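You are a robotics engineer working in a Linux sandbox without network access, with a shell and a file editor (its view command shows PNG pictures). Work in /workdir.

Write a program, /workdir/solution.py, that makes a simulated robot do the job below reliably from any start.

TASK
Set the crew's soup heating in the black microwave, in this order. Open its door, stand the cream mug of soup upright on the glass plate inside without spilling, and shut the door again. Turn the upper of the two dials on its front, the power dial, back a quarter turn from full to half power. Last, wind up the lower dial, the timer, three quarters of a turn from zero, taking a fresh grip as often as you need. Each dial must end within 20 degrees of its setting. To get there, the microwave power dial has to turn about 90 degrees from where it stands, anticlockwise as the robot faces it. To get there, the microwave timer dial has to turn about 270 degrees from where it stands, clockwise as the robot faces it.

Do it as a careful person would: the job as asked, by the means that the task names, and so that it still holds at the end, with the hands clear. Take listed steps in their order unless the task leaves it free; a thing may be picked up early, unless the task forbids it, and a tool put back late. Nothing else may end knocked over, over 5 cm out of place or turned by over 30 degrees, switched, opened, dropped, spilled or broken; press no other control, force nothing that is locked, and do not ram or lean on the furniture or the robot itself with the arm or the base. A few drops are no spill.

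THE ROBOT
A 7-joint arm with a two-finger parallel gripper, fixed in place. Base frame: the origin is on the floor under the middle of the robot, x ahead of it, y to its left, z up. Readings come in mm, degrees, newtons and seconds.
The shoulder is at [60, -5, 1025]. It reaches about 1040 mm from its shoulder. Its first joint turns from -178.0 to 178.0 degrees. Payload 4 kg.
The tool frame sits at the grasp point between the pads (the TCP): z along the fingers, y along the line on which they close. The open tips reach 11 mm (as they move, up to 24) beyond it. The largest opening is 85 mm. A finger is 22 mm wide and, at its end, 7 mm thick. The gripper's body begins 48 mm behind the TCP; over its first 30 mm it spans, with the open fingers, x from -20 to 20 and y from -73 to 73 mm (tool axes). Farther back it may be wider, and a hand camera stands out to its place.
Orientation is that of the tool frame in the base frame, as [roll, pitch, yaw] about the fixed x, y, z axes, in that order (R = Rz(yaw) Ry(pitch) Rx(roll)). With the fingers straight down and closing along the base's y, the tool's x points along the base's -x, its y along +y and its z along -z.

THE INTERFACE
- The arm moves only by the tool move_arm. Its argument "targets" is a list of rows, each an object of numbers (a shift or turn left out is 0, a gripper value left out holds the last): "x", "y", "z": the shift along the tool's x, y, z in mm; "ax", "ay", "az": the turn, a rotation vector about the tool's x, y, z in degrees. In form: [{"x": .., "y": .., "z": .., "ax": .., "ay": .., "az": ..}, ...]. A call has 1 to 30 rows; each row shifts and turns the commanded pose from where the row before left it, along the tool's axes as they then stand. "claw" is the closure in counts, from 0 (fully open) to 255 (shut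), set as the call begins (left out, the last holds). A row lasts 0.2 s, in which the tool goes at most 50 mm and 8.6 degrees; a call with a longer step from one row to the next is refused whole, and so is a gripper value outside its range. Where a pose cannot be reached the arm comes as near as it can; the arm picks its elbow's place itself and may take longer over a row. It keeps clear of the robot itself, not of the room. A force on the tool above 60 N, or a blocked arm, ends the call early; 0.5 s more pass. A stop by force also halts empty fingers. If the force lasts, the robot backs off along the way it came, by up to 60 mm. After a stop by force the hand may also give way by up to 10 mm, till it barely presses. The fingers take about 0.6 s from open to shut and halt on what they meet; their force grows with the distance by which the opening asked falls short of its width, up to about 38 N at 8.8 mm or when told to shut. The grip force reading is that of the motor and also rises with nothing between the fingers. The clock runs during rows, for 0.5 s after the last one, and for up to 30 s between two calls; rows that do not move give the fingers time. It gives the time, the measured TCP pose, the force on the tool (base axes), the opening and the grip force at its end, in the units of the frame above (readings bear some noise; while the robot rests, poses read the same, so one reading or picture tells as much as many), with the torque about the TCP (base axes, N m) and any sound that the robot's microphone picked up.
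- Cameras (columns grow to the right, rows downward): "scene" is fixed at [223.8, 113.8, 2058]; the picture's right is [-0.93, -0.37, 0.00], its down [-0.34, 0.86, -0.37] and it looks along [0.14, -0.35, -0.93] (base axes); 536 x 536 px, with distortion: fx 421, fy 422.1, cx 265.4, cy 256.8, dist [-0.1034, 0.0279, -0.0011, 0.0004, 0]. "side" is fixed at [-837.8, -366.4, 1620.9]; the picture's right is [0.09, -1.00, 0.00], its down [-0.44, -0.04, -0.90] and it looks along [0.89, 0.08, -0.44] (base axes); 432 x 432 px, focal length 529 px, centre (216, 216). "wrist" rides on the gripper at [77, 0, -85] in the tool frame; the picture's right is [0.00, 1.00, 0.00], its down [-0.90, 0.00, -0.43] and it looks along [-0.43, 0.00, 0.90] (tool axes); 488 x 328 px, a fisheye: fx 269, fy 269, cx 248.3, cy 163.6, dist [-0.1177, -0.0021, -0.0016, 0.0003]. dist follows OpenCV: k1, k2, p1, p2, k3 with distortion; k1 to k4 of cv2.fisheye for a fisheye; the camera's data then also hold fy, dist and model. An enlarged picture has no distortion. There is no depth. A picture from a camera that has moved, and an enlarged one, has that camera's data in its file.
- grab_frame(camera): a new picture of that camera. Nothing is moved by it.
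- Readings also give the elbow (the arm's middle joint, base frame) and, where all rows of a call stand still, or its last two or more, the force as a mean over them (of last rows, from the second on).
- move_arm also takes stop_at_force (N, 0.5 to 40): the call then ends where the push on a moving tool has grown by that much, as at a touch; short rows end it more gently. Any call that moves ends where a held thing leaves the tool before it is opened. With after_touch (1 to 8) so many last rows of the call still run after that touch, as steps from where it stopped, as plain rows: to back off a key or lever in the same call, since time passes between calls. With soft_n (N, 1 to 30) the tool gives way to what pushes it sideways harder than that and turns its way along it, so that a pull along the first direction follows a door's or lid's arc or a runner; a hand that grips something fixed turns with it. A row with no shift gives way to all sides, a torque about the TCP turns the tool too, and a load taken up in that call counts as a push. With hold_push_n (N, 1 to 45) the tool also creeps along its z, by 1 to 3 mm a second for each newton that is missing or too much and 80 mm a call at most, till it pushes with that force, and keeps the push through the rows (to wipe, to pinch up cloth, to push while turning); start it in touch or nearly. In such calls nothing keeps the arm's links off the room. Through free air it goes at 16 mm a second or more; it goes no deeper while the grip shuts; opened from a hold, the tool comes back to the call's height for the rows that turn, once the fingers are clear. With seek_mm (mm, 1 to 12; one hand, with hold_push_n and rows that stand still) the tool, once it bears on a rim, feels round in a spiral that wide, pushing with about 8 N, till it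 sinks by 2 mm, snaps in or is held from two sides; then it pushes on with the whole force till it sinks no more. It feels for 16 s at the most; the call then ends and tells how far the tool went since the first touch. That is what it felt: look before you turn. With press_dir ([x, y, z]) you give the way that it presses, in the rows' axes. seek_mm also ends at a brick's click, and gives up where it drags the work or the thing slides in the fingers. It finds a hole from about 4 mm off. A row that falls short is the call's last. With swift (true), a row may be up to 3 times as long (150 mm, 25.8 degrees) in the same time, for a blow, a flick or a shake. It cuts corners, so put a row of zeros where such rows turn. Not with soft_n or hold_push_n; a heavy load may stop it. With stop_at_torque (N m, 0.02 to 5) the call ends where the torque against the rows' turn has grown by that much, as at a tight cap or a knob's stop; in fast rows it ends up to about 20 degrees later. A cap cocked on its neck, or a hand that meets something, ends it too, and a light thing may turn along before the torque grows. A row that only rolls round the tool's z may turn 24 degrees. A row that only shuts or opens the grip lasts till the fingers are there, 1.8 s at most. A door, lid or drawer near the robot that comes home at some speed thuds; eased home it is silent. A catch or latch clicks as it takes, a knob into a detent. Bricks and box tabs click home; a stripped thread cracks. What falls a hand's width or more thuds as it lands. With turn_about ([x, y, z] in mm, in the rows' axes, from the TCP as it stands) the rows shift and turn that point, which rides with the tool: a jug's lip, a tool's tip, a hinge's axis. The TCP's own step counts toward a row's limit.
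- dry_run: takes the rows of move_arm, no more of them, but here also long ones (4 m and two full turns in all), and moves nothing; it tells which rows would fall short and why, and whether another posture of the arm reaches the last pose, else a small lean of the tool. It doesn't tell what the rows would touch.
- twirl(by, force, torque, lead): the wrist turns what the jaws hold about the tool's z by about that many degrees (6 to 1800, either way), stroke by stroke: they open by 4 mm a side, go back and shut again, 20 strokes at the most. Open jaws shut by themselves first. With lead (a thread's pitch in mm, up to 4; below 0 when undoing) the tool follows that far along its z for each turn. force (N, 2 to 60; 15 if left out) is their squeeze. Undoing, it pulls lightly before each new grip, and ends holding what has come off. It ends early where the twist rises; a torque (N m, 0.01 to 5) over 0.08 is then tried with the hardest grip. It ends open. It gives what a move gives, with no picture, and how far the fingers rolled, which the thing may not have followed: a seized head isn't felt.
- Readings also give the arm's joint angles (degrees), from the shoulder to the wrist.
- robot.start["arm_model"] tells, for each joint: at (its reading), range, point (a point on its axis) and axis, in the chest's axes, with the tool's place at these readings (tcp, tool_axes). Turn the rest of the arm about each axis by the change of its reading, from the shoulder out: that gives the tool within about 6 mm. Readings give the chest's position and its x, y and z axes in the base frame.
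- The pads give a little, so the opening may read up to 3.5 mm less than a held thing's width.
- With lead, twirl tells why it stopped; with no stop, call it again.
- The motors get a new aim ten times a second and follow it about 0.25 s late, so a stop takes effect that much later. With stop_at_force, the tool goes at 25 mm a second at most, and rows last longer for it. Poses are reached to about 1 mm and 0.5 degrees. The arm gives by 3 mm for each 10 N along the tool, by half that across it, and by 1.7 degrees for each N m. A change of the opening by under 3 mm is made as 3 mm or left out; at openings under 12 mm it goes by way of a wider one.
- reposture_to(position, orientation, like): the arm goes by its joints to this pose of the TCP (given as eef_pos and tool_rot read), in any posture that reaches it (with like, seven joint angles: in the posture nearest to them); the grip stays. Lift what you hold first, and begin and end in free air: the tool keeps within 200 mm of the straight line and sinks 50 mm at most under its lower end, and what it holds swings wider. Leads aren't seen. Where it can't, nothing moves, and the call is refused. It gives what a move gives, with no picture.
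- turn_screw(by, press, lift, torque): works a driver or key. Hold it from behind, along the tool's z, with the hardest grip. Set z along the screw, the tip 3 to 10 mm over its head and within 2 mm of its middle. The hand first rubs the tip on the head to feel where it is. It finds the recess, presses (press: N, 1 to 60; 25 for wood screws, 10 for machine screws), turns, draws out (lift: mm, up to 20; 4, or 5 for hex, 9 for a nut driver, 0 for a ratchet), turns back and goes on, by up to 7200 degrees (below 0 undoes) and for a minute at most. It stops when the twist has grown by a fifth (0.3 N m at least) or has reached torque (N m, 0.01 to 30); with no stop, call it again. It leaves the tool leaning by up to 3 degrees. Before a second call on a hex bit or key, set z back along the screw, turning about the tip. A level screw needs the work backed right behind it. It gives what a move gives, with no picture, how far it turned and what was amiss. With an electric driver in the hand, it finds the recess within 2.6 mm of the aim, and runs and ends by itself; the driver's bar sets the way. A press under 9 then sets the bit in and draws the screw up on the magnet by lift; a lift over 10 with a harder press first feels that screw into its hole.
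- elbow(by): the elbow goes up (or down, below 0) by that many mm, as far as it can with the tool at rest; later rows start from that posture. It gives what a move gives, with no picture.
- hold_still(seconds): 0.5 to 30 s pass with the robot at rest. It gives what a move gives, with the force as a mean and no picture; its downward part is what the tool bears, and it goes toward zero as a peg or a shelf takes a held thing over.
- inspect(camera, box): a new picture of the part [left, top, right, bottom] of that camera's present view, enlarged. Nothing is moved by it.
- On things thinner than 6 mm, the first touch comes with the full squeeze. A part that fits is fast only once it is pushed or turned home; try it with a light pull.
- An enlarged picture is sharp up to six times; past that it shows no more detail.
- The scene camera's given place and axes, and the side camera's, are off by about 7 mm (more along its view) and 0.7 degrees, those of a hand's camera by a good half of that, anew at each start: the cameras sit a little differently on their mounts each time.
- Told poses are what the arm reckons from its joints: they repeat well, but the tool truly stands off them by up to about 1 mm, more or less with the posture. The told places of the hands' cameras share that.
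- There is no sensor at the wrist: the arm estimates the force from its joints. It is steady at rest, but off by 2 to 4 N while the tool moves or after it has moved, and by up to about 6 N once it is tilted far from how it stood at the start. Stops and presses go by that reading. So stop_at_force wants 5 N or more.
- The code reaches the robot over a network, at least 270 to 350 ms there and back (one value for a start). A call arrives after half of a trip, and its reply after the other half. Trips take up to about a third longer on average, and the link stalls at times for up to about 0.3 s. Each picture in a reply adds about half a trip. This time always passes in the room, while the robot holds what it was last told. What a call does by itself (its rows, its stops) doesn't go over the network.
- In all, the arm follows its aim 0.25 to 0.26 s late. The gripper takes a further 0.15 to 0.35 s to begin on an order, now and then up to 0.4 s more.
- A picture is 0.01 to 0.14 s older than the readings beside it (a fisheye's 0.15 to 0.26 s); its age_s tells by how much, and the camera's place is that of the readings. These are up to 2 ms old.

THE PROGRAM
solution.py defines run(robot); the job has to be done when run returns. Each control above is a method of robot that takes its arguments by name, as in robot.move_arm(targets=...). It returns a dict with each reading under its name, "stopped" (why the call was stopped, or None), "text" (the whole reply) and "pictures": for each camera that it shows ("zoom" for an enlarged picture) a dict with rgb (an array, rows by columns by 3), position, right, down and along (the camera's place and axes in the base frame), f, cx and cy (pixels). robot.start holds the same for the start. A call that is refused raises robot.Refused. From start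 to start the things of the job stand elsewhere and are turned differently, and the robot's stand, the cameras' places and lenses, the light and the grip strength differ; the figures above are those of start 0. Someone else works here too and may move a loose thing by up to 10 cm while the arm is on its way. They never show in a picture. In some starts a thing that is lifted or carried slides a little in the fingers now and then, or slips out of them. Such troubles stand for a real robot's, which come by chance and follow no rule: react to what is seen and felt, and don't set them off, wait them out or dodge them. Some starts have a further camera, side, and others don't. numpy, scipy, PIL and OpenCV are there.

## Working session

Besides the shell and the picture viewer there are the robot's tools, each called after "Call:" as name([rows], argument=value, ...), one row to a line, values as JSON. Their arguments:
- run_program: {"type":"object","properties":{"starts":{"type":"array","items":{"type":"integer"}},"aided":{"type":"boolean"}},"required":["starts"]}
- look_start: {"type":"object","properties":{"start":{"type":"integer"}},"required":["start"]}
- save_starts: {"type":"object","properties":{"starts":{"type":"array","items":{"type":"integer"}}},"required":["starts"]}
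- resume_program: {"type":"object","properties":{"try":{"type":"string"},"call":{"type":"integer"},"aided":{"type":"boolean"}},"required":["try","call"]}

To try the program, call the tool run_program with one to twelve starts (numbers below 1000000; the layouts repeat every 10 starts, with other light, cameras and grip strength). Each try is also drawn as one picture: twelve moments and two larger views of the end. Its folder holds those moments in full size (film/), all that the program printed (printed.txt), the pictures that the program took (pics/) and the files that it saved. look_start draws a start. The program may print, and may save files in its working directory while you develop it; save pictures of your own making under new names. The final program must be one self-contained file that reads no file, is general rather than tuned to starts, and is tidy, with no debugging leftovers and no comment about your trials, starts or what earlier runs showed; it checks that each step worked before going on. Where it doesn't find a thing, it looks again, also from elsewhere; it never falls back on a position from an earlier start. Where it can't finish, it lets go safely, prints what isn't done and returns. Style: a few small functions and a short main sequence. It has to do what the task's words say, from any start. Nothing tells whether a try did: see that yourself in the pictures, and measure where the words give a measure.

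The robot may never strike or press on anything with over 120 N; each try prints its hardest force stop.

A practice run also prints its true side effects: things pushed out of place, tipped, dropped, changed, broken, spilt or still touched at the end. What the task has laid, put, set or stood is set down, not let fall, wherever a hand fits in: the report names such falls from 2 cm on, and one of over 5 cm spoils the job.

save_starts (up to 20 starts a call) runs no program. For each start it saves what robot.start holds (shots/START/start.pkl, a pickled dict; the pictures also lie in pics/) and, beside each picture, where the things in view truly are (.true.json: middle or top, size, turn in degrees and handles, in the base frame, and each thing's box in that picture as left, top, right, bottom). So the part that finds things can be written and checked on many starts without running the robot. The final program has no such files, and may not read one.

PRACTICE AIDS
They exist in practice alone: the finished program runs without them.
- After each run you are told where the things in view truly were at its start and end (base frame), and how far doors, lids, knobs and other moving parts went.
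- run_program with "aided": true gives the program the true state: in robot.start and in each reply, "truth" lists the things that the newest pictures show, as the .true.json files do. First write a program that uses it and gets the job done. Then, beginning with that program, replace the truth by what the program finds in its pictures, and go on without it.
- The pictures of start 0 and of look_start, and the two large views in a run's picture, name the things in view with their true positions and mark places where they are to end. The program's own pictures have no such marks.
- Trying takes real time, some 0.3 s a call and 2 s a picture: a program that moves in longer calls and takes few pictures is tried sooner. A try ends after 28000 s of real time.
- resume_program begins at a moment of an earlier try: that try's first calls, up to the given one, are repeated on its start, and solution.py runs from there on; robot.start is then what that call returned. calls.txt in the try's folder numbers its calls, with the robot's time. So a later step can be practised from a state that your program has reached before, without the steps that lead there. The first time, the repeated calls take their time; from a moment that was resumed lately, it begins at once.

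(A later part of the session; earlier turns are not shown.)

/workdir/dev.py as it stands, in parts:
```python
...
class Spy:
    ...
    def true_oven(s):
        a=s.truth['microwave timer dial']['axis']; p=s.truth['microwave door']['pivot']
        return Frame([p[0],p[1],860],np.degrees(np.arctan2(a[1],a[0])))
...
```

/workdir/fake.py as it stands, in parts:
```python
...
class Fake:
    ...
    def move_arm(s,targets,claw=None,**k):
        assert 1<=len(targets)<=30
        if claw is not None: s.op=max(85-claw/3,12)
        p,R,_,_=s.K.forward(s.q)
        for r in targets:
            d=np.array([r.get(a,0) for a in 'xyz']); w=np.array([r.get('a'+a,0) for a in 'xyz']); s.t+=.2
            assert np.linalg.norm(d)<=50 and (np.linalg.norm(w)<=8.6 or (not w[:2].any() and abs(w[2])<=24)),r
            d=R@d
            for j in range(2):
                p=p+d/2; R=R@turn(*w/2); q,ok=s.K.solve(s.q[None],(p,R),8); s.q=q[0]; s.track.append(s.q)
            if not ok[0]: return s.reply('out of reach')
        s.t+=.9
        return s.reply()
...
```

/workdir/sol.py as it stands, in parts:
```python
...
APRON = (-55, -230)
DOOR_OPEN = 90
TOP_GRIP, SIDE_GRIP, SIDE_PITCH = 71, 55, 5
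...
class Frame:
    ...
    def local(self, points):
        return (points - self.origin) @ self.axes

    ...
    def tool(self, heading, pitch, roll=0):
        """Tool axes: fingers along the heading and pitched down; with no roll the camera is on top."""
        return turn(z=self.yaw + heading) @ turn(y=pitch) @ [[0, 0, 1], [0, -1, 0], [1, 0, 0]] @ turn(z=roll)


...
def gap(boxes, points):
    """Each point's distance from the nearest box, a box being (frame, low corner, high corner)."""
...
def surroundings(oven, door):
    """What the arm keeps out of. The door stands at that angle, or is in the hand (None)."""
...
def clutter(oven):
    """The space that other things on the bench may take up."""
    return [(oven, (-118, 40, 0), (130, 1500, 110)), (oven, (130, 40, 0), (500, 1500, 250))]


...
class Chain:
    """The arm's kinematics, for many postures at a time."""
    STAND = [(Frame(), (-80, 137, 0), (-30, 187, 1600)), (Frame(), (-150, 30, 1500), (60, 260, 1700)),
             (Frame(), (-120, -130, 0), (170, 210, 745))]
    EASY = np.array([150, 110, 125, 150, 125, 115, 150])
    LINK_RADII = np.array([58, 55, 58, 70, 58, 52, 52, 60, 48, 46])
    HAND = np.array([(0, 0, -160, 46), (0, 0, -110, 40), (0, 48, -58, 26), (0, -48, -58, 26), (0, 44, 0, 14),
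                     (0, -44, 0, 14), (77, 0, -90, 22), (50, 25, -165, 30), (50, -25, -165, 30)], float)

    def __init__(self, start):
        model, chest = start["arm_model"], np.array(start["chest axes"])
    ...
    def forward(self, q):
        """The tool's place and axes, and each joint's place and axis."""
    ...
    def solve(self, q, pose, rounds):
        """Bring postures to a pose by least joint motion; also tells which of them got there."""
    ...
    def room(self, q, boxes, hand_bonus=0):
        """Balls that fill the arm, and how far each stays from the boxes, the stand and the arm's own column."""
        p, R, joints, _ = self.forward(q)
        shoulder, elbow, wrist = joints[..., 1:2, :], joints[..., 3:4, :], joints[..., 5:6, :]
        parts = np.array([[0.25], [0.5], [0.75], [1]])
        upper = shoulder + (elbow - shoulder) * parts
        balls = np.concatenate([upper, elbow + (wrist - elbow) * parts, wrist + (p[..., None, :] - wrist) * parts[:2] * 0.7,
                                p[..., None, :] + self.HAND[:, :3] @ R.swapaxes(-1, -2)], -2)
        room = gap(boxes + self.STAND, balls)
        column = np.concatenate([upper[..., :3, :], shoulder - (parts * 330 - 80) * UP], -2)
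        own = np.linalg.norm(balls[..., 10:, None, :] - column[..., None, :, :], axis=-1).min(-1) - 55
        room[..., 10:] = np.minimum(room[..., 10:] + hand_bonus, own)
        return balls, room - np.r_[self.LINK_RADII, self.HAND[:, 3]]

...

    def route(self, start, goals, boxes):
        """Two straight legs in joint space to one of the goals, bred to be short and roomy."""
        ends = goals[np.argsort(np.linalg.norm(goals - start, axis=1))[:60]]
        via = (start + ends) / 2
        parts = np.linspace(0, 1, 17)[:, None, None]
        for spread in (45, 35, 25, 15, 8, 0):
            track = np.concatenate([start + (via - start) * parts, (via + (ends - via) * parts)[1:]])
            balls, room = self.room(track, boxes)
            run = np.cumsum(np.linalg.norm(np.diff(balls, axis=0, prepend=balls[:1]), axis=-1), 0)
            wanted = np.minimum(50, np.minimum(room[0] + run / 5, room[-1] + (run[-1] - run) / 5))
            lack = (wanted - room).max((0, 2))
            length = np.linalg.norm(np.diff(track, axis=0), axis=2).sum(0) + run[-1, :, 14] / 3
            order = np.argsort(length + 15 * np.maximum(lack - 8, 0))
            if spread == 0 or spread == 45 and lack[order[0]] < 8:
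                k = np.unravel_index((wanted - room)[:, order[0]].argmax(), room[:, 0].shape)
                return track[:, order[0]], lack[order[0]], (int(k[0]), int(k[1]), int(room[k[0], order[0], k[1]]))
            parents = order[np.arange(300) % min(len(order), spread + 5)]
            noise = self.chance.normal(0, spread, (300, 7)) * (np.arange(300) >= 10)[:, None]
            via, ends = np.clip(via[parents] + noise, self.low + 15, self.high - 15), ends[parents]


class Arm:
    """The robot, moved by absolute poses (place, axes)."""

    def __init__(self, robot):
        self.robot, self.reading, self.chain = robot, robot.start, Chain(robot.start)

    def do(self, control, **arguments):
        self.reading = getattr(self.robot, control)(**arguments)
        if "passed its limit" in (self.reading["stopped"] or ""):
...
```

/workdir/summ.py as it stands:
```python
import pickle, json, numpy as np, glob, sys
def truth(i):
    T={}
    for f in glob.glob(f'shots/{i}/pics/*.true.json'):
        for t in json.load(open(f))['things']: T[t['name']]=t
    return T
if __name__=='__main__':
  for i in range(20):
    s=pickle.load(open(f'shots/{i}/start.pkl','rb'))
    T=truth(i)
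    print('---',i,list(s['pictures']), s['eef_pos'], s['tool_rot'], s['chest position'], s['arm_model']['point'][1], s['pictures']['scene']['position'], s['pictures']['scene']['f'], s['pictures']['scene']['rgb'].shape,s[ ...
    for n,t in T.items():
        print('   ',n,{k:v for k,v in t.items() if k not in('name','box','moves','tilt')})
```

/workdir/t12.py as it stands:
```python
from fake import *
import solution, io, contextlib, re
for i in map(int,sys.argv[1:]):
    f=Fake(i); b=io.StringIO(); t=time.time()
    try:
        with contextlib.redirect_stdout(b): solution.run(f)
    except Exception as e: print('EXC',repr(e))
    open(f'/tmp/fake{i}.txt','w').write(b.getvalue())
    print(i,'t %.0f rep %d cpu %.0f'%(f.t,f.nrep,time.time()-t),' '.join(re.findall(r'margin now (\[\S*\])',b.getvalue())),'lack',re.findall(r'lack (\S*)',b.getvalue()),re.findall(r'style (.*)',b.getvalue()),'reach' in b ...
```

```bash
cd /workdir && sed -i 's/^DOOR_OPEN = 90/DOOR_OPEN = 78/' sol.py && sed -i 's/styles = \[(-20, 65), .*/styles = [(-20, 65), (-30, 57), (-10, 65), (0, 65), (-30, 65), (-35, 50), (-10, 72)]/' sol.py && sed -i "s/re.findall(r'lack (\\\\S\*)',b.getvalue())/' '.join(re.findall(r'lack (\\\\S*)',b.getvalue()))/" t12.py && (python3 t12.py 0 1 2 3 4 > /tmp/a & python3 t12.py 5 6 7 8 9 > /tmp/b; wait; cat /tmp/a /tmp/b); grep -E "route|now" /tmp/fake0.txt /tmp/fake5.txt
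```

```text
0 t 260 rep 35 cpu 13 [53.] [72.] [69.] [78.] [38.] [95.] [50.] [47.] [50.] [67.] [58.] [58.] [74.] lack 0 -3 -19 -19 8 8 0 7 50 8 0 0 0 ['(np.float64(46.10584362166887), 65, -15)'] False maxz 1309
1 t 254 rep 34 cpu 12 [52.] [72.] [69.] [77.] [38.] [95.] [56.] [44.] [50.] [67.] [58.] [58.] [74.] lack 0 -2 -19 -19 8 8 2 51 46 9 0 0 0 ['(np.float64(48.87047343219366), 65, -15)'] False maxz 1309
2 t 238 rep 31 cpu 15 [63.] [98.] [77.] [102.] [43.] [63.] [41.] [47.] [49.] [62.] [56.] [58.] [63.] lack 0 -50 -12 -17 2 54 56 6 55 1 4 48 0 ['(np.float64(15.29969101658008), 65, 15)'] False maxz 1258
3 t 253 rep 35 cpu 14 [52.] [72.] [69.] [77.] [43.] [81.] [49.] [47.] [50.] [67.] [58.] [58.] [71.] lack -1 -2 -19 -19 8 6 0 12 59 6 0 6 0 ['(np.float64(36.47782667412631), 65, -15)'] False maxz 1309
4 t 274 rep 34 cpu 29 [52.] [72.] [69.] [78.] [43.] [81.] [25.] [34.] [44.] [42.] [67.] [58.] [58.] [66.] lack 0 -2 -19 -19 8 6 0 7 50 8 5 0 2 0 ['(np.float64(52.97001971674858), 45, -15)', '(np.float64(-21.41348303487713), 65, -90)'] False maxz 1309
EXC AssertionError({'x': 0.0, 'y': 0.0, 'z': 0.0, 'ax': 0.0, 'ay': -0.003, 'az': -9.997})
5 t 176 rep 21 cpu 11 [100.] [121.] [79.] [104.] [49.] [95.] [55.] [47.] [49.] [65.] lack 0 -50 -24 -16 4 58 0 0 5 0 ['(np.float64(47.34685429282419), 65, -15)'] False maxz 1263
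6 t 240 rep 30 cpu 12 [78.] [120.] [77.] [102.] [43.] [61.] [37.] [47.] [41.] [62.] [58.] [57.] [52.] lack 0 -50 -18 -17 2 55 0 4 6 5 4 48 0 ['(np.float64(29.584355026490417), 65, -90)'] False maxz 1251
7 t 254 rep 33 cpu 13 [52.] [72.] [69.] [78.] [38.] [95.] [43.] [44.] [46.] [67.] [58.] [58.] [66.] lack 0 -2 -19 -19 8 8 1 46 4 3 0 4 0 ['(np.float64(35.21195504338078), 65, 30)'] False maxz 1309
8 t 233 rep 30 cpu 13 [98.] [112.] [79.] [104.] [47.] [60.] [60.] [47.] [49.] [63.] [58.] [58.] [135.] lack 0 -50 -20 -17 0 11 0 0 0 3 4 0 0 ['(np.float64(45.49348602462409), 65, -15)'] False maxz 1249
9 t 283 rep 36 cpu 16 [52.] [72.] [69.] [78.] [43.] [81.] [32.] [53.] [39.] [42.] [59.] [58.] [58.] [66.] lack 0 -2 -19 -19 8 6 7 0 2 54 4 5 3 0 ['(np.float64(89.25707620216394), 65, -90)', '(np.float64(38.573922651410825), 65, -15)'] False maxz 1309
/tmp/fake0.txt:  route lack 0 (0, 3, -1) [-44.  10.  94. 116. -71.  94. 120.]
/tmp/fake0.txt:  margin now [53.] [-43.8  10.   93.6 116.4 -71.2  93.6 120.1]
/tmp/fake0.txt:  route lack -3 (0, 3, 52) [-131.   47.  -14.  121.   78.  -77.  -10.]
/tmp/fake0.txt:  margin now [72.] [-130.7   47.1  -13.9  120.9   78.4  -77.3  -10.3]
/tmp/fake0.txt:  route lack -19 (32, 3, 69) [-123.   16.  -12.  114.  101.  -51.   18.]
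/tmp/fake0.txt:  margin now [69.] [-122.7   15.5  -12.3  114.   101.2  -51.1   18.1]
/tmp/fake0.txt:  route lack -19 (0, 3, 69) [ -67.   26.   63.   98.  102.  -79. -149.]
/tmp/fake0.txt:  margin now [78.] [ -66.8   25.7   62.8   97.8  101.6  -78.7 -149.1]
/tmp/fake0.txt:  route lack 8 (30, 13, 20) [-42.  23.  55.  80. -33.  66.  34.]
/tmp/fake0.txt:  margin now [38.] [-41.9  23.2  55.   79.6 -32.6  65.5  34.1]
/tmp/fake0.txt:  route lack 8 (5, 12, 42) [ 40.  54. 117.  91. -88.  85.  54.]
/tmp/fake0.txt:  margin now [95.] [ 40.4  53.9 117.2  90.9 -88.   85.3  53.7]
/tmp/fake0.txt:  route lack 0 (32, 14, 46) [ 34.  49.  77.  70. -62.  73.  36.]
/tmp/fake0.txt:  margin now [50.] [ 33.7  49.4  77.4  69.7 -62.2  73.4  35.5]
/tmp/fake0.txt:  route lack 7 (30, 15, 37) [-114.   43.   -4.  128.   82.  -81.   -8.]
/tmp/fake0.txt:  margin now [47.] [-114.1   42.9   -4.2  128.4   82.3  -80.9   -8.4]
/tmp/fake0.txt:  route lack 50 (5, 15, 0) [ 37.  57. 124.  98. -17. 100. -64.]
/tmp/fake0.txt:  margin now [50.] [ 37.4  57.2 123.5  98.1 -17.2 100.4 -64.4]
/tmp/fake0.txt:  route lack 8 (31, 15, 29) [-123.   43.  -16.  114.   72.  -71.  -19.]
/tmp/fake0.txt:  margin now [67.] [-123.2   43.   -16.1  113.6   71.9  -71.   -19.2]
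/tmp/fake0.txt:  route lack 0 (26, 15, 34) [-122.   57.  -14.  113.   71.  -75.   -7.]
/tmp/fake0.txt:  margin now [58.] [-121.9   56.7  -14.2  112.7   71.1  -75.    -6.7]
/tmp/fake0.txt:  route lack 0 (5, 15, 49) [-122.   57.  -14.  113.   71.  -75.   83.]
/tmp/fake0.txt:  margin now [58.] [-122.1   56.7  -14.5  112.7   71.2  -74.8   83.4]
/tmp/fake0.txt:  route lack 0 (0, 12, 31) [-145.   53.  -35.  120.   82.  -61.   -7.]
/tmp/fake0.txt:  margin now [74.] [-145.3   52.9  -35.3  120.4   82.1  -60.9   -7.2]
/tmp/fake5.txt:  route lack 0 (0, 3, 3) [-108.   31.  -27.   78.  -51.   84.  105.]
/tmp/fake5.txt:  margin now [100.] [-108.4   31.2  -27.4   78.   -51.4   83.8  104.5]
/tmp/fake5.txt:  route lack -50 (32, 15, 100) [-105.   64.  -35.   79.  -70.   66.  135.]
/tmp/fake5.txt:  margin now [121.] [-105.3   64.2  -34.6   79.   -69.6   66.4  134.7]
/tmp/fake5.txt:  route lack -24 (22, 14, 74) [-115.   57.  -73.   77.   -3.   46.  149.]
/tmp/fake5.txt:  margin now [79.] [-115.    56.9  -73.4   76.6   -2.7   46.4  148.8]
/tmp/fake5.txt:  route lack -16 (29, 15, 66) [-98.  49. -47.  54. -16.  66.  -1.]
/tmp/fake5.txt:  margin now [104.] [-97.7  48.9 -47.4  54.4 -15.8  65.7  -1.3]
/tmp/fake5.txt:  route lack 4 (27, 15, -9) [-33.  37.  51.  57. -48.  82.  54.]
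/tmp/fake5.txt:  margin now [49.] [-32.7  37.3  51.   57.  -48.4  81.6  54. ]
/tmp/fake5.txt:  route lack 58 (12, 3, -7) [111. -31.  51. 113.  57.  55. -52.]
/tmp/fake5.txt:  margin now [95.] [111.2 -30.5  51.2 113.3  57.3  55.  -52. ]
/tmp/fake5.txt:  route lack 0 (32, 14, 46) [131. -44.  88.  99.  44.  60.  -1.]
/tmp/fake5.txt:  margin now [55.] [130.9 -43.7  87.9  98.8  44.5  60.1  -1.4]
/tmp/fake5.txt:  route lack 0 (32, 14, 46) [  60. -103.   76.   94.   33.   48.   65.]
/tmp/fake5.txt:  margin now [47.] [  60.4 -102.8   75.9   93.7   33.2   47.9   65.2]
/tmp/fake5.txt:  route lack 5 (25, 14, 27) [  33.  -20.   32.  113.   35.   89. -103.]
/tmp/fake5.txt:  margin now [49.] [  33.3  -19.9   32.   113.2   34.9   89.5 -103.4]
/tmp/fake5.txt:  route lack 0 (0, 12, 33) [ 67. -90.  86.  75.   6.  38.  84.]
/tmp/fake5.txt:  margin now [65.] [ 66.9 -90.3  86.4  75.5   5.6  37.8  84.5]
```

```bash
cd /workdir && cat > t14.py <<'E'
from fake import *
f=Fake(0); spy=Spy(f); oven=spy.true_oven(); K=f.K
a=np.array([-114.1,42.9,-4.2,128.4,82.3,-80.9,-8.4]); b=np.array([ 37.4,57.2,123.5,98.1,-17.2,100.4,-64.4])
R=oven.tool(15,5); a=K.solve(a[None],(oven.at(-56,-239,112),R),20)[0][0]
B=surroundings(oven,78)+clutter(oven)
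print(K.room(a,B)[1]); print(K.room(b,B)[1])
for k in range(4):
    t=time.time(); tr,l,w=K.route(a,b[None],B); print(l,w,tr[16],time.time()-t)
print(oven.local(K.forward(tr)[0])[::2])
E
python3 t14.py
```

```text
[133.3 119.2 149.2 208.7 178.7 164.1 164.4 159.1 158.  138.6 109.9  89.3  79.3  91.2  55.7  98.  133.2 166.1 145.5]
[130.2 186.  252.5 313.2 300.2 273.5 250.  229.1 189.4 139.9 101.1  60.8  52.5   9.5  31.6 -12.5  70.5 130.2 119.7]
50.45229121812744 (16, 3, 0) [  25.5    3.    91.6  130.    52.9   24.1 -101.6] 1.993131399154663
47.54724342855479 (30, 12, 2) [ -7.5   3.6  78.2 128.4  57.6  21.9 -64. ] 1.969970941543579
48.91204489328031 (30, 14, -2) [   3.5    5.2   84.4  124.5   51.    25.5 -103.2] 1.9866821765899658
51.67702964453781 (15, 3, -1) [ 15.9  -2.2  83.  130.   51.9  23.4 -42.8] 1.9758012294769287
[[ -56.  -239.   112. ]
 [ -45.2 -214.4   56.4]
 [ -46.5 -214.6   36.2]
 [ -52.2 -227.3   49.7]
 [ -63.4 -241.7   85.3]
 [ -84.2 -253.1  126. ]
 [-116.  -261.   154.8]
 [-156.4 -264.8  160.6]
 [-202.7 -261.9  141.3]
 [-237.1 -287.2  156.8]
 [-270.1 -290.7  179.7]
 [-296.8 -273.6  203.8]
 [-314.3 -239.   224.5]
 [-321.9 -190.8  239.2]
 [-320.9 -132.6  247. ]
 [-314.4  -66.8  248.6]
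 [-307.1    4.8  244.6]]
```

```bash
cd /workdir && python3 - <<'E'
s=open('sol.py').read()
a=s.index('    def route('); b=s.index('class Arm')
s=s[:a]+'''    def route(self, start, goals, boxes):
        """Three straight legs in joint space to one of the goals, bred to be short and roomy."""
        knots = np.linspace(start, goals[np.argsort(np.linalg.norm(goals - start, axis=1))[:60]], 4)
        blend = np.maximum(1 - np.abs(np.arange(37)[:, None] / 12 - np.arange(4)), 0)
        for generation in range(25):
            track = np.tensordot(blend, knots, 1)
            balls, room = self.room(track, boxes)
            run = np.cumsum(np.linalg.norm(np.diff(balls, axis=0, prepend=balls[:1]), axis=-1), 0)
            lack = np.minimum(50, np.minimum(room[0] + run / 5, room[-1] + (run[-1] - run) / 5)) - room
            excess = np.maximum(lack.max(2) - 8, 0)
            length = np.linalg.norm(np.diff(track, axis=0), axis=2).sum(0) + run[-1, :, 14] / 3
            order = np.argsort(length + 10 * excess.max(0) + 3 * excess.sum(0))
            if generation == 24 or generation % 6 == 0 and not excess[:, order[0]].any():
                k = np.unravel_index(lack[:, order[0]].argmax(), room[:, 0].shape)
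                return track[:, order[0]], lack[:, order[0]].max(), (generation, int(k[0]), int(k[1]), int(room[k[0], order[0], k[1]]))
            knots = knots[:, order[np.arange(200) % min(len(order), 20)]]
            noise = self.chance.normal(0, 1, (2, 200, 7)) + self.chance.normal(0, 1, (200, 7))
            knots[1:3] = np.clip(knots[1:3] + noise * (np.arange(200) // 20 * 3.5)[:, None], self.low + 12, self.high - 12)


'''+s[b:]
s=s.replace("room = gap(boxes + self.STAND, balls)","room = np.minimum(gap(boxes, balls), gap(self.STAND, balls) + 25)")
open('sol.py','w').write(s)
s=open('fake.py').read()
s=s.replace("(not w[:2].any() and","(np.abs(w[:2]).max()<.1 and")
open('fake.py','w').write(s)
E
python3 t14.py | tail -21;  (python3 t12.py 0 1 2 3 4 > /tmp/a & python3 t12.py 5 6 7 8 9 > /tmp/b; wait; cat /tmp/a /tmp/b)
```

```text
11.64114467936026 (24, 35, 14, 38) [-22.8  18.4 103.4 121.5 132.8 -33.7  11.4] 5.3003175258636475
9.228935247142907 (24, 35, 14, 40) [ -8.1  10.2 109.7 124.7 120.8 -23.6 -37.8] 5.191037654876709
[[ -56.  -239.   112. ]
 [ -71.7 -234.1   81.7]
 [ -93.3 -250.7   78.8]
 [-117.9 -279.7  101.2]
 [-147.4 -313.4  141. ]
 [-185.2 -347.7  186.3]
 [-232.7 -382.   223.4]
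 [-266.5 -405.7  196.4]
 [-301.7 -431.   199.4]
 [-331.9 -453.7  230.1]
 [-353.9 -468.7  282.2]
 [-368.1 -472.   347.3]
 [-377.4 -462.2  416.6]
 [-445.4 -430.2  523.5]
 [-508.1 -367.2  553.6]
 [-526.9 -294.4  514.1]
 [-486.5 -215.9  433. ]
 [-401.2 -119.9  338. ]
 [-307.1    4.8  244.6]]
0 t 271 rep 43 cpu 25 [68.] [66.] [87.] [104.] [47.] [118.] [52.] [47.] [44.] [67.] [58.] [58.] [66.] lack 0 21 -29 -15 0 8 30 7 5 27 0 2 0 ['(np.float64(46.10584362166887), 65, -15)'] False maxz 1442
1 t 268 rep 43 cpu 29 [71.] [66.] [86.] [104.] [49.] [114.] [53.] [47.] [47.] [67.] [58.] [58.] [66.] lack -4 20 -29 -15 1 8 28 0 4 22 0 2 0 ['(np.float64(48.87047343219366), 65, -15)'] False maxz 1487
2 t 257 rep 39 cpu 38 [63.] [98.] [77.] [102.] [47.] [89.] [42.] [43.] [49.] [50.] [58.] [49.] [54.] lack 0 -50 -12 -17 2 27 28 0 27 4 5 17 0 ['(np.float64(15.29969101658008), 65, 15)'] False maxz 1236
3 t 247 rep 37 cpu 35 [72.] [65.] [86.] [104.] [47.] [106.] [51.] [44.] [49.] [64.] [58.] [58.] [66.] lack -22 22 -29 -15 0 7 29 25 0 3 5 0 0 ['(np.float64(36.47782667412631), 65, -15)'] False maxz 1261
4 t 278 rep 37 cpu 59 [70.] [66.] [87.] [104.] [47.] [120.] [21.] [31.] [44.] [49.] [67.] [58.] [58.] [66.] lack 0 20 -29 -15 0 7 28 6 25 2 4 2 5 0 ['(np.float64(52.97001971674858), 45, -15)', '(np.float64(-21.41348303487713), 65, -90)'] False maxz 1279
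5 t 251 rep 34 cpu 17 [100.] [121.] [79.] [104.] [49.] [102.] [60.] [47.] [48.] [67.] [58.] [58.] [86.] lack 0 -50 -24 -16 2 0 0 0 28 0 8 18 0 ['(np.float64(47.34685429282419), 65, -15)'] False maxz 1372
6 t 255 rep 33 cpu 24 [78.] [120.] [77.] [102.] [47.] [89.] [37.] [43.] [49.] [67.] [58.] [52.] [53.] lack 0 -50 -18 -17 2 27 0 0 4 26 0 8 0 ['(np.float64(29.584355026490417), 65, -90)'] False maxz 1377
7 t 253 rep 39 cpu 39 [70.] [66.] [87.] [104.] [49.] [94.] [62.] [44.] [37.] [67.] [58.] [58.] [66.] lack 0 21 -29 -15 0 0 31 21 0 0 5 8 0 ['(np.float64(35.21195504338078), 65, 30)'] False maxz 1338
8 t 225 rep 28 cpu 26 [98.] [112.] [79.] [104.] [40.] [119.] [57.] [44.] [49.] [52.] [54.] [58.] [135.] lack 0 -50 -20 -16 1 3 0 2 5 0 8 0 0 ['(np.float64(45.49348602462409), 65, -15)'] False maxz 1338
9 t 293 rep 41 cpu 31 [71.] [66.] [86.] [104.] [47.] [106.] [37.] [57.] [44.] [39.] [67.] [58.] [58.] [66.] lack 0 23 -29 -15 0 7 27 4 27 0 7 0 2 0 ['(np.float64(89.25707620216394), 65, -90)', '(np.float64(38.573922651410825), 65, -15)'] False maxz 1301
```

```bash
cd /workdir && sed -i 's/(-150, 30, 1500), (60, 260, 1700)/(-150, 30, 1550), (60, 260, 1700)/' sol.py && (python3 t12.py 0 1 2 3 4 > /tmp/a & python3 t12.py 5 6 7 8 9 > /tmp/b; wait; cat /tmp/a /tmp/b);  grep -hE "route lack [1-9][0-9]" /tmp/fake?.txt
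```

```text
0 t 217 rep 25 cpu 14 [88.] [57.] [88.] [104.] [49.] [104.] [67.] [45.] [49.] [67.] [58.] [58.] [66.] lack -15 -50 -29 -13 4 0 0 0 8 6 2 0 0 ['(np.float64(46.10584362166887), 65, -15)'] False maxz 1407
1 t 230 rep 26 cpu 9 [70.] [66.] [87.] [104.] [49.] [107.] [50.] [44.] [49.] [67.] [58.] [58.] [66.] lack -20 -3 -29 -17 2 1 0 0 7 6 0 2 0 ['(np.float64(48.87047343219366), 65, -15)'] False maxz 1406
2 t 241 rep 30 cpu 17 [63.] [98.] [77.] [102.] [46.] [51.] [46.] [40.] [49.] [67.] [58.] [58.] [105.] lack -30 -50 -12 -17 0 5 4 0 0 8 1 1 0 ['(np.float64(15.29969101658008), 65, 15)'] False maxz 1466
3 t 218 rep 24 cpu 9 [61.] [65.] [86.] [104.] [49.] [136.] [52.] [44.] [49.] [67.] [58.] [58.] [66.] lack -10 5 -29 -16 0 4 0 0 0 3 0 1 0 ['(np.float64(36.47782667412631), 65, -15)'] False maxz 1345
4 t 262 rep 30 cpu 23 [69.] [62.] [90.] [78.] [49.] [103.] [25.] [36.] [44.] [49.] [67.] [58.] [58.] [66.] lack -19 -19 -25 -18 7 0 0 8 3 8 0 0 7 0 ['(np.float64(52.97001971674858), 45, -15)', '(np.float64(-21.41348303487713), 65, -90)'] False maxz 1481
5 t 233 rep 29 cpu 15 [100.] [121.] [79.] [104.] [49.] [52.] [67.] [47.] [49.] [67.] [58.] [58.] [90.] lack -20 -50 -24 -16 0 0 7 1 6 6 2 2 0 ['(np.float64(47.34685429282419), 65, -15)'] False maxz 1301
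6 t 239 rep 30 cpu 12 [78.] [120.] [77.] [102.] [47.] [51.] [37.] [41.] [49.] [67.] [58.] [58.] [135.] lack -22 -50 -18 -17 0 5 0 6 7 6 2 1 0 ['(np.float64(29.584355026490417), 65, -90)'] False maxz 1376
7 t 210 rep 26 cpu 8 [67.] [59.] [88.] [104.] [49.] [104.] [71.] [45.] [41.] [67.] [58.] [58.] [66.] lack 8 -31 -29 -13 4 0 0 0 0 0 0 8 0 ['(np.float64(35.21195504338078), 65, 30)'] False maxz 1343
8 t 225 rep 24 cpu 12 [98.] [112.] [79.] [104.] [49.] [63.] [67.] [47.] [49.] [67.] [58.] [58.] [121.] lack -27 -50 -20 -16 1 6 0 0 0 6 0 7 0 ['(np.float64(45.49348602462409), 65, -15)'] False maxz 1416
9 t 274 rep 36 cpu 16 [70.] [66.] [87.] [104.] [49.] [134.] [36.] [68.] [44.] [49.] [62.] [58.] [58.] [71.] lack -20 5 -29 -16 1 4 0 7 0 0 3 0 5 0 ['(np.float64(89.25707620216394), 65, -90)', '(np.float64(38.573922651410825), 65, -15)'] False maxz 1239
```

Call:
run_program(starts=[0,2], aided=true)

```text
start 0: the program ran to its end; ended at 242 s after 108 calls; force stops 0; side effects: none; picture: runs/007_start0/film.png
truly, at the start (base frame, mm): microwave door middle [363.0, -511.0, 1001.0], turned to 0.0 degrees (shut 0.0, open 100.0); crew mug middle [794.0, 20.0, 907.0], turned 37.0 degrees; microwave power dial middle [182.0, -653.0, 1054.0], turned to 180.0 degrees (shut 0.0, open 180.0); microwave timer dial middle [182.0, -653.0, 957.0], turned to 0.0 degrees (shut 0.0, open 300.0); lunch box lid middle [582.0, -270.0, 927.0], turned to -0.0 degrees (shut 0.0, open 105.0); lunch box middle [580.0, -269.0, 881.0], turned 53.0 degrees
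truly, at the end (base frame, mm): microwave door middle [363.0, -511.0, 1001.0], turned to -0.0 degrees (shut 0.0, open 100.0); crew mug middle [474.0, -640.0, 959.0], turned -145.0 degrees; microwave power dial middle [182.0, -653.0, 1054.0], turned to 90.5 degrees (shut 0.0, open 180.0); microwave timer dial middle [182.0, -653.0, 957.0], turned to 269.5 degrees (shut 0.0, open 300.0); glue dish middle [-71.0, -806.0, 873.0], turned 45.0 degrees; crew towel middle [438.0, -665.0, 1133.0], its own corners [[452.0, -765.0, 1131.0], [456.0, -761.0, 1133.0], [453.0, -758.0, 1134.0], [448.0, -759.0, 1136.0]], 27% lying open; microwave turntable middle [474.0, -634.0, 908.0], turned to 1324.9 degrees (shut 0.0, open 90.0); air compressor drain valve middle [-99.0, -940.0, 945.0], turned to 0.0 degrees (shut 0.0, open 80.0)
truly, parts that move: microwave door turns from 0 (shut) to 100 (open) degrees: 0 at the start, 0 to 78.5 on the way, -0 at the end; microwave power dial turns from 0 (shut) to 180 (open) degrees: 180 at the start, 90.3 to 180 on the way, 90.5 at the end; microwave timer dial turns from 0 (shut) to 300 (open) degrees: 0 at the start, 0 to 270.1 on the way, 269.5 at the end; lunch box lid turns from 0 (shut) to 105 (open) degrees: -0 at the start, -0 to -0 on the way, -0 at the end; microwave turntable turns from 0 (shut) to 90 (open) degrees: 0 at the start, 0 to 1324.9 on the way, 1324.9 at the end; air compressor drain valve turns from 0 (shut) to 80 (open) degrees: 0 at the start, 0 to 0 on the way, 0 at the end; kettle switch turns from 0 (shut) to 14 (open) degrees: 0 at the start, 0 to 0 on the way, 0 at the end; kettle lid turns from 0 (shut) to 82 (open) degrees: -0 at the start, -0 to -0 on the way, -0 at the end
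} [ -46.3 -401.7   97.4] q [ 33 -81 116 111  77 -28  12] F [-1.  -1.   2.9] M [0.61, 0.3, -0.05] op 8.7 ['mean force: [0.11, -0.08, 2.23]']
 91 move t204 {'targets': 9, 'stop_at_torque': 1.5} [ -46.3 -401.8   97.2] q [ 28 -97  99 111  57  -8 -48] F [-0.4 -2.2  2. ] M [0.42, 0.45, 0.2] op 8.7 []
 92 move t206 {'targets': 1, 'claw': 159} [ -45.9 -400.7   97.1] q [ 29 -96  99 111  56  -8 -48] F [ 1.  -0.6  1.2] M [0.32, 0.19, 0.05] op 31.5 ['mean force: [0.76, -1.3, 1.42]']
 93 move t207 {'targets': 2} [ -91.4 -400.6   97. ] q [ 22 -99  97 115  58  -3 -47] F [ 1.2 -1.4  2.8] M [0.5, 0.22, 0.07] op 31.5 []
dials [-0.0, 90.5, 89.4]
 95 move t208 {'targets': 1, 'claw': 159} [ -91.1 -401.3   97.2] q [ 22 -99  97 115  58  -3 -47] F [ 2.3 -0.4  1.9] M [0.43, 0.15, -0.16] op 31.5 ['mean force: [2.26, -0.58, 1.91]']
  way 0 57 58.0
  route lack 0 (18, 24, 15, 49) [ 25. -85. 112. 115.  83. -22. 100.]
 96 repo t218 {} [-124.6 -404.5  149.9] q [ 18 -84 102 119  75 -14  12] F [ 2.1 -0.9  2.8] M [0.38, 0.26, 0.07] op 31.5 []
 97 repo t222 {} [-101.5 -382.3  110.6] q [ 23 -81 108 118  82 -15  68] F [ 2.1 -0.7  1.6] M [0.18, 0.14, -0.05] op 31.5 []
 98 repo t225 {} [ -91.  -400.9   96.9] q [ 24 -86 111 115  84 -21 101] F [ 1.3 -0.6  0.2] M [0.07, 0.26, 0.12] op 31.5 []
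  margin now [58.] [ 24.4 -85.8 111.  114.7  83.5 -21.3 100.6]
dials [-0.0, 90.5, 84.3]
100 move t228 {'targets': 10, 'stop_at_force': 8} [ -45.5 -400.9   96.9] q [ 31 -85 112 111  75 -23 106] F [ 2.6 -1.3  1.5] M [0.17, 0.34, -0.11] op 31.5 []
met False
101 move t230 {'targets': 1, 'claw': 255} [ -46.  -401.2   97.1] q [ 31 -85 111 111  76 -23 106] F [ 0.9 -1.6  2.3] M [0.34, 0.25, 0.23] op 8.7 ['mean force: [1.53, -1.03, 2.03]']
102 move t235 {'targets': 18, 'stop_at_torque': 1.5} [ -46.2 -402.6   97.1] q [  28 -102   94  111    0   -4   12] F [-0.5 -3.   3. ] M [0.24, 0.11, -0.07] op 8.7 []
103 move t236 {'targets': 1, 'claw': 159} [ -46.2 -400.5   96.7] q [  28 -101   94  111    0   -5   12] F [ 2.6 -0.4  0.1] M [0.12, -0.06, -0.19] op 31.5 ['mean force: [1.02, -1.53, 1.6]']
104 move t237 {'targets': 2} [ -90.7 -400.6   96.7] q [  22 -101   95  115    1   -2   12] F [ 1.7 -1.2  2.7] M [0.48, 0.22, -0.09] op 31.5 []
dials [-0.0, 90.5, 269.9]
  way 0 41 73.0
  route lack 0 (0, 0, 12, 32) [ 12. -94.  92. 123.  43.   1.  51.]
106 repo t241 {} [-159.  -385.1  151.9] q [ 12 -94  92 123  42   0  52] F [ 0.1 -0.7  1.9] M [0.23, 0.16, 0.05] op 31.5 []
  margin now [66.] [ 11.6 -93.7  92.1 123.   42.    0.5  52.4]

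start 2: the program ran to its end; ended at 283 s after 117 calls; force stops 0; side effects: none; picture: runs/007_start2/film.png
truly, at the start (base frame, mm): microwave door middle [568.0, -404.0, 1001.0], turned to 0.0 degrees (shut 0.0, open 100.0); crew mug middle [798.0, 191.0, 907.0], turned -9.0 degrees; microwave power dial middle [541.0, -633.0, 1054.0], turned to 180.0 degrees (shut 0.0, open 180.0); microwave timer dial middle [541.0, -633.0, 957.0], turned to 0.0 degrees (shut 0.0, open 300.0)
truly, at the end (base frame, mm): microwave door middle [568.0, -404.0, 1001.0], turned to 0.0 degrees (shut 0.0, open 100.0); crew mug middle [730.0, -414.0, 959.0], turned -127.0 degrees; microwave power dial middle [541.0, -633.0, 1054.0], turned to 89.6 degrees (shut 0.0, open 180.0); microwave timer dial middle [541.0, -633.0, 957.0], turned to 269.0 degrees (shut 0.0, open 300.0); glue dish middle [470.0, -920.0, 873.0], turned 90.0 degrees; crew towel middle [730.0, -460.0, 1133.0], its own corners [[810.0, -521.0, 1131.0], [811.0, -515.0, 1133.0], [807.0, -515.0, 1134.0], [804.0, -519.0, 1136.0]], 27% lying open; microwave turntable middle [734.0, -412.0, 908.0], turned to 1322.3 degrees (shut 0.0, open 90.0); air compressor drain valve middle [545.0, -1035.0, 945.0], turned to 0.0 degrees (shut 0.0, open 80.0)
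truly, parts that move: microwave door turns from 0 (shut) to 100 (open) degrees: 0 at the start, 0 to 78.1 on the way, 0 at the end; microwave power dial turns from 0 (shut) to 180 (open) degrees: 180 at the start, 89.6 to 180 on the way, 89.6 at the end; microwave timer dial turns from 0 (shut) to 300 (open) degrees: 0 at the start, 0 to 269.7 on the way, 269 at the end; microwave turntable turns from 0 (shut) to 90 (open) degrees: 0 at the start, 0 to 1322.3 on the way, 1322.3 at the end; air compressor drain valve turns from 0 (shut) to 80 (open) degrees: 0 at the start, 0 to 0 on the way, 0 at the end; lunch box lid turns from 0 (shut) to 105 (open) degrees: -0 at the start, -0 to -0 on the way, -0 at the end; kettle lid turns from 0 (shut) to 82 (open) degrees: -0 at the start, -0 to -0 on the way, -0 at the end; kettle switch turns from 0 (shut) to 14 (open) degrees: 0 at the start, 0 to 0 on the way, 0 at the end
.14, -0.19, -0.15] op 8.7 ['mean force: [-1.06, 2.11, -1.5]']
100 move t245 {'targets': 9, 'stop_at_torque': 1.5} [ -45.8 -401.4   96.9] q [ -85   74  -18   55   97  -71 -141] F [-1.   1.4 -2. ] M [0.0, -0.23, -0.17] op 8.7 []
101 move t246 {'targets': 1, 'claw': 159} [ -45.8 -401.4   96.9] q [ -85   74  -18   55   97  -71 -141] F [-0.9  1.3 -1.8] M [0.03, -0.29, -0.19] op 31.5 ['mean force: [-0.93, 1.32, -1.86]']
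102 move t248 {'targets': 2} [ -90.6 -400.4   97.1] q [ -88   73  -17   58   98  -75 -140] F [ 0.5  2.6 -1.3] M [0.02, -0.34, -0.46] op 31.5 []
dials [0.0, 89.6, 89.0]
104 move t250 {'targets': 1, 'claw': 159} [ -91.1 -401.1   96.9] q [ -88   73  -17   58   98  -75 -140] F [ 0.2  2.5 -1.6] M [0.03, -0.31, -0.43] op 31.5 ['mean force: [0.33, 2.38, -1.46]']
  way 0 62 58.0
  route lack 0 (6, 0, 12, 32) [-99.  80. -46.  57. 125. -60.  34.]
105 repo t255 {} [-184.7 -400.5  172.3] q [-99  72 -25  52 110 -85 -79] F [ 0.5  2.3 -1.6] M [0.12, -0.41, -0.28] op 31.5 []
106 repo t260 {} [-173.6 -397.7  110.6] q [-104   69  -40   61  134  -63  -18] F [ 0.4  2.3 -1.4] M [0.12, -0.11, -0.28] op 31.5 []
107 repo t263 {} [ -91.  -401.2   96.9] q [-98  79 -43  57 122 -61  35] F [-0.4  2.1 -0.1] M [0.12, -0.13, -0.31] op 31.5 []
  margin now [58.] [-97.7  78.8 -42.7  57.4 121.7 -61.3  35. ]
dials [0.0, 89.6, 84.7]
109 move t267 {'targets': 10, 'stop_at_force': 8} [ -45.8 -400.5   97. ] q [-93  79 -42  55 120 -59  35] F [-0.8  0.8 -0.8] M [-0.14, -0.36, -0.14] op 31.5 []
met False
110 move t268 {'targets': 1, 'claw': 255} [ -46.  -400.5   96.9] q [-93  79 -42  55 120 -59  34] F [-0.7  0.4 -0.6] M [0.01, -0.31, -0.1] op 9.1 ['mean force: [-0.75, 0.6, -0.57]']
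111 move t273 {'targets': 18, 'stop_at_torque': 1.5} [ -46.1 -401.5   96.8] q [ -88   75  -25   55  104  -67 -142] F [ 0.2 -1.1 -1.1] M [-0.06, -0.39, -0.25] op 8.7 []
112 move t274 {'targets': 1, 'claw': 159} [ -45.8 -400.5   96.9] q [ -88   75  -26   55  104  -67 -142] F [-0.5  2.2 -1.7] M [-0.01, -0.37, -0.29] op 31.5 ['mean force: [-0.04, 0.6, -1.53]']
113 move t276 {'targets': 2} [ -91.3 -401.3   97.1] q [ -92   74  -26   57  106  -70 -141] F [ 0.6  1.4 -1.5] M [0.14, -0.41, -0.18] op 31.5 []
dials [0.0, 89.6, 269.6]
  way 0 75 135.0
  route lack 0 (0, 0, 12, 32) [-103.   69.  -34.   66.  115.  -69.  -54.]
115 repo t282 {} [-159.1 -385.4  152. ] q [-101   68  -30   66  111  -71  -53] F [-0.2  2.  -2.5] M [0.04, -0.52, -0.32] op 31.5 []
  margin now [135.] [-101.2   67.6  -30.5   65.7  111.   -71.2  -52.9]
```

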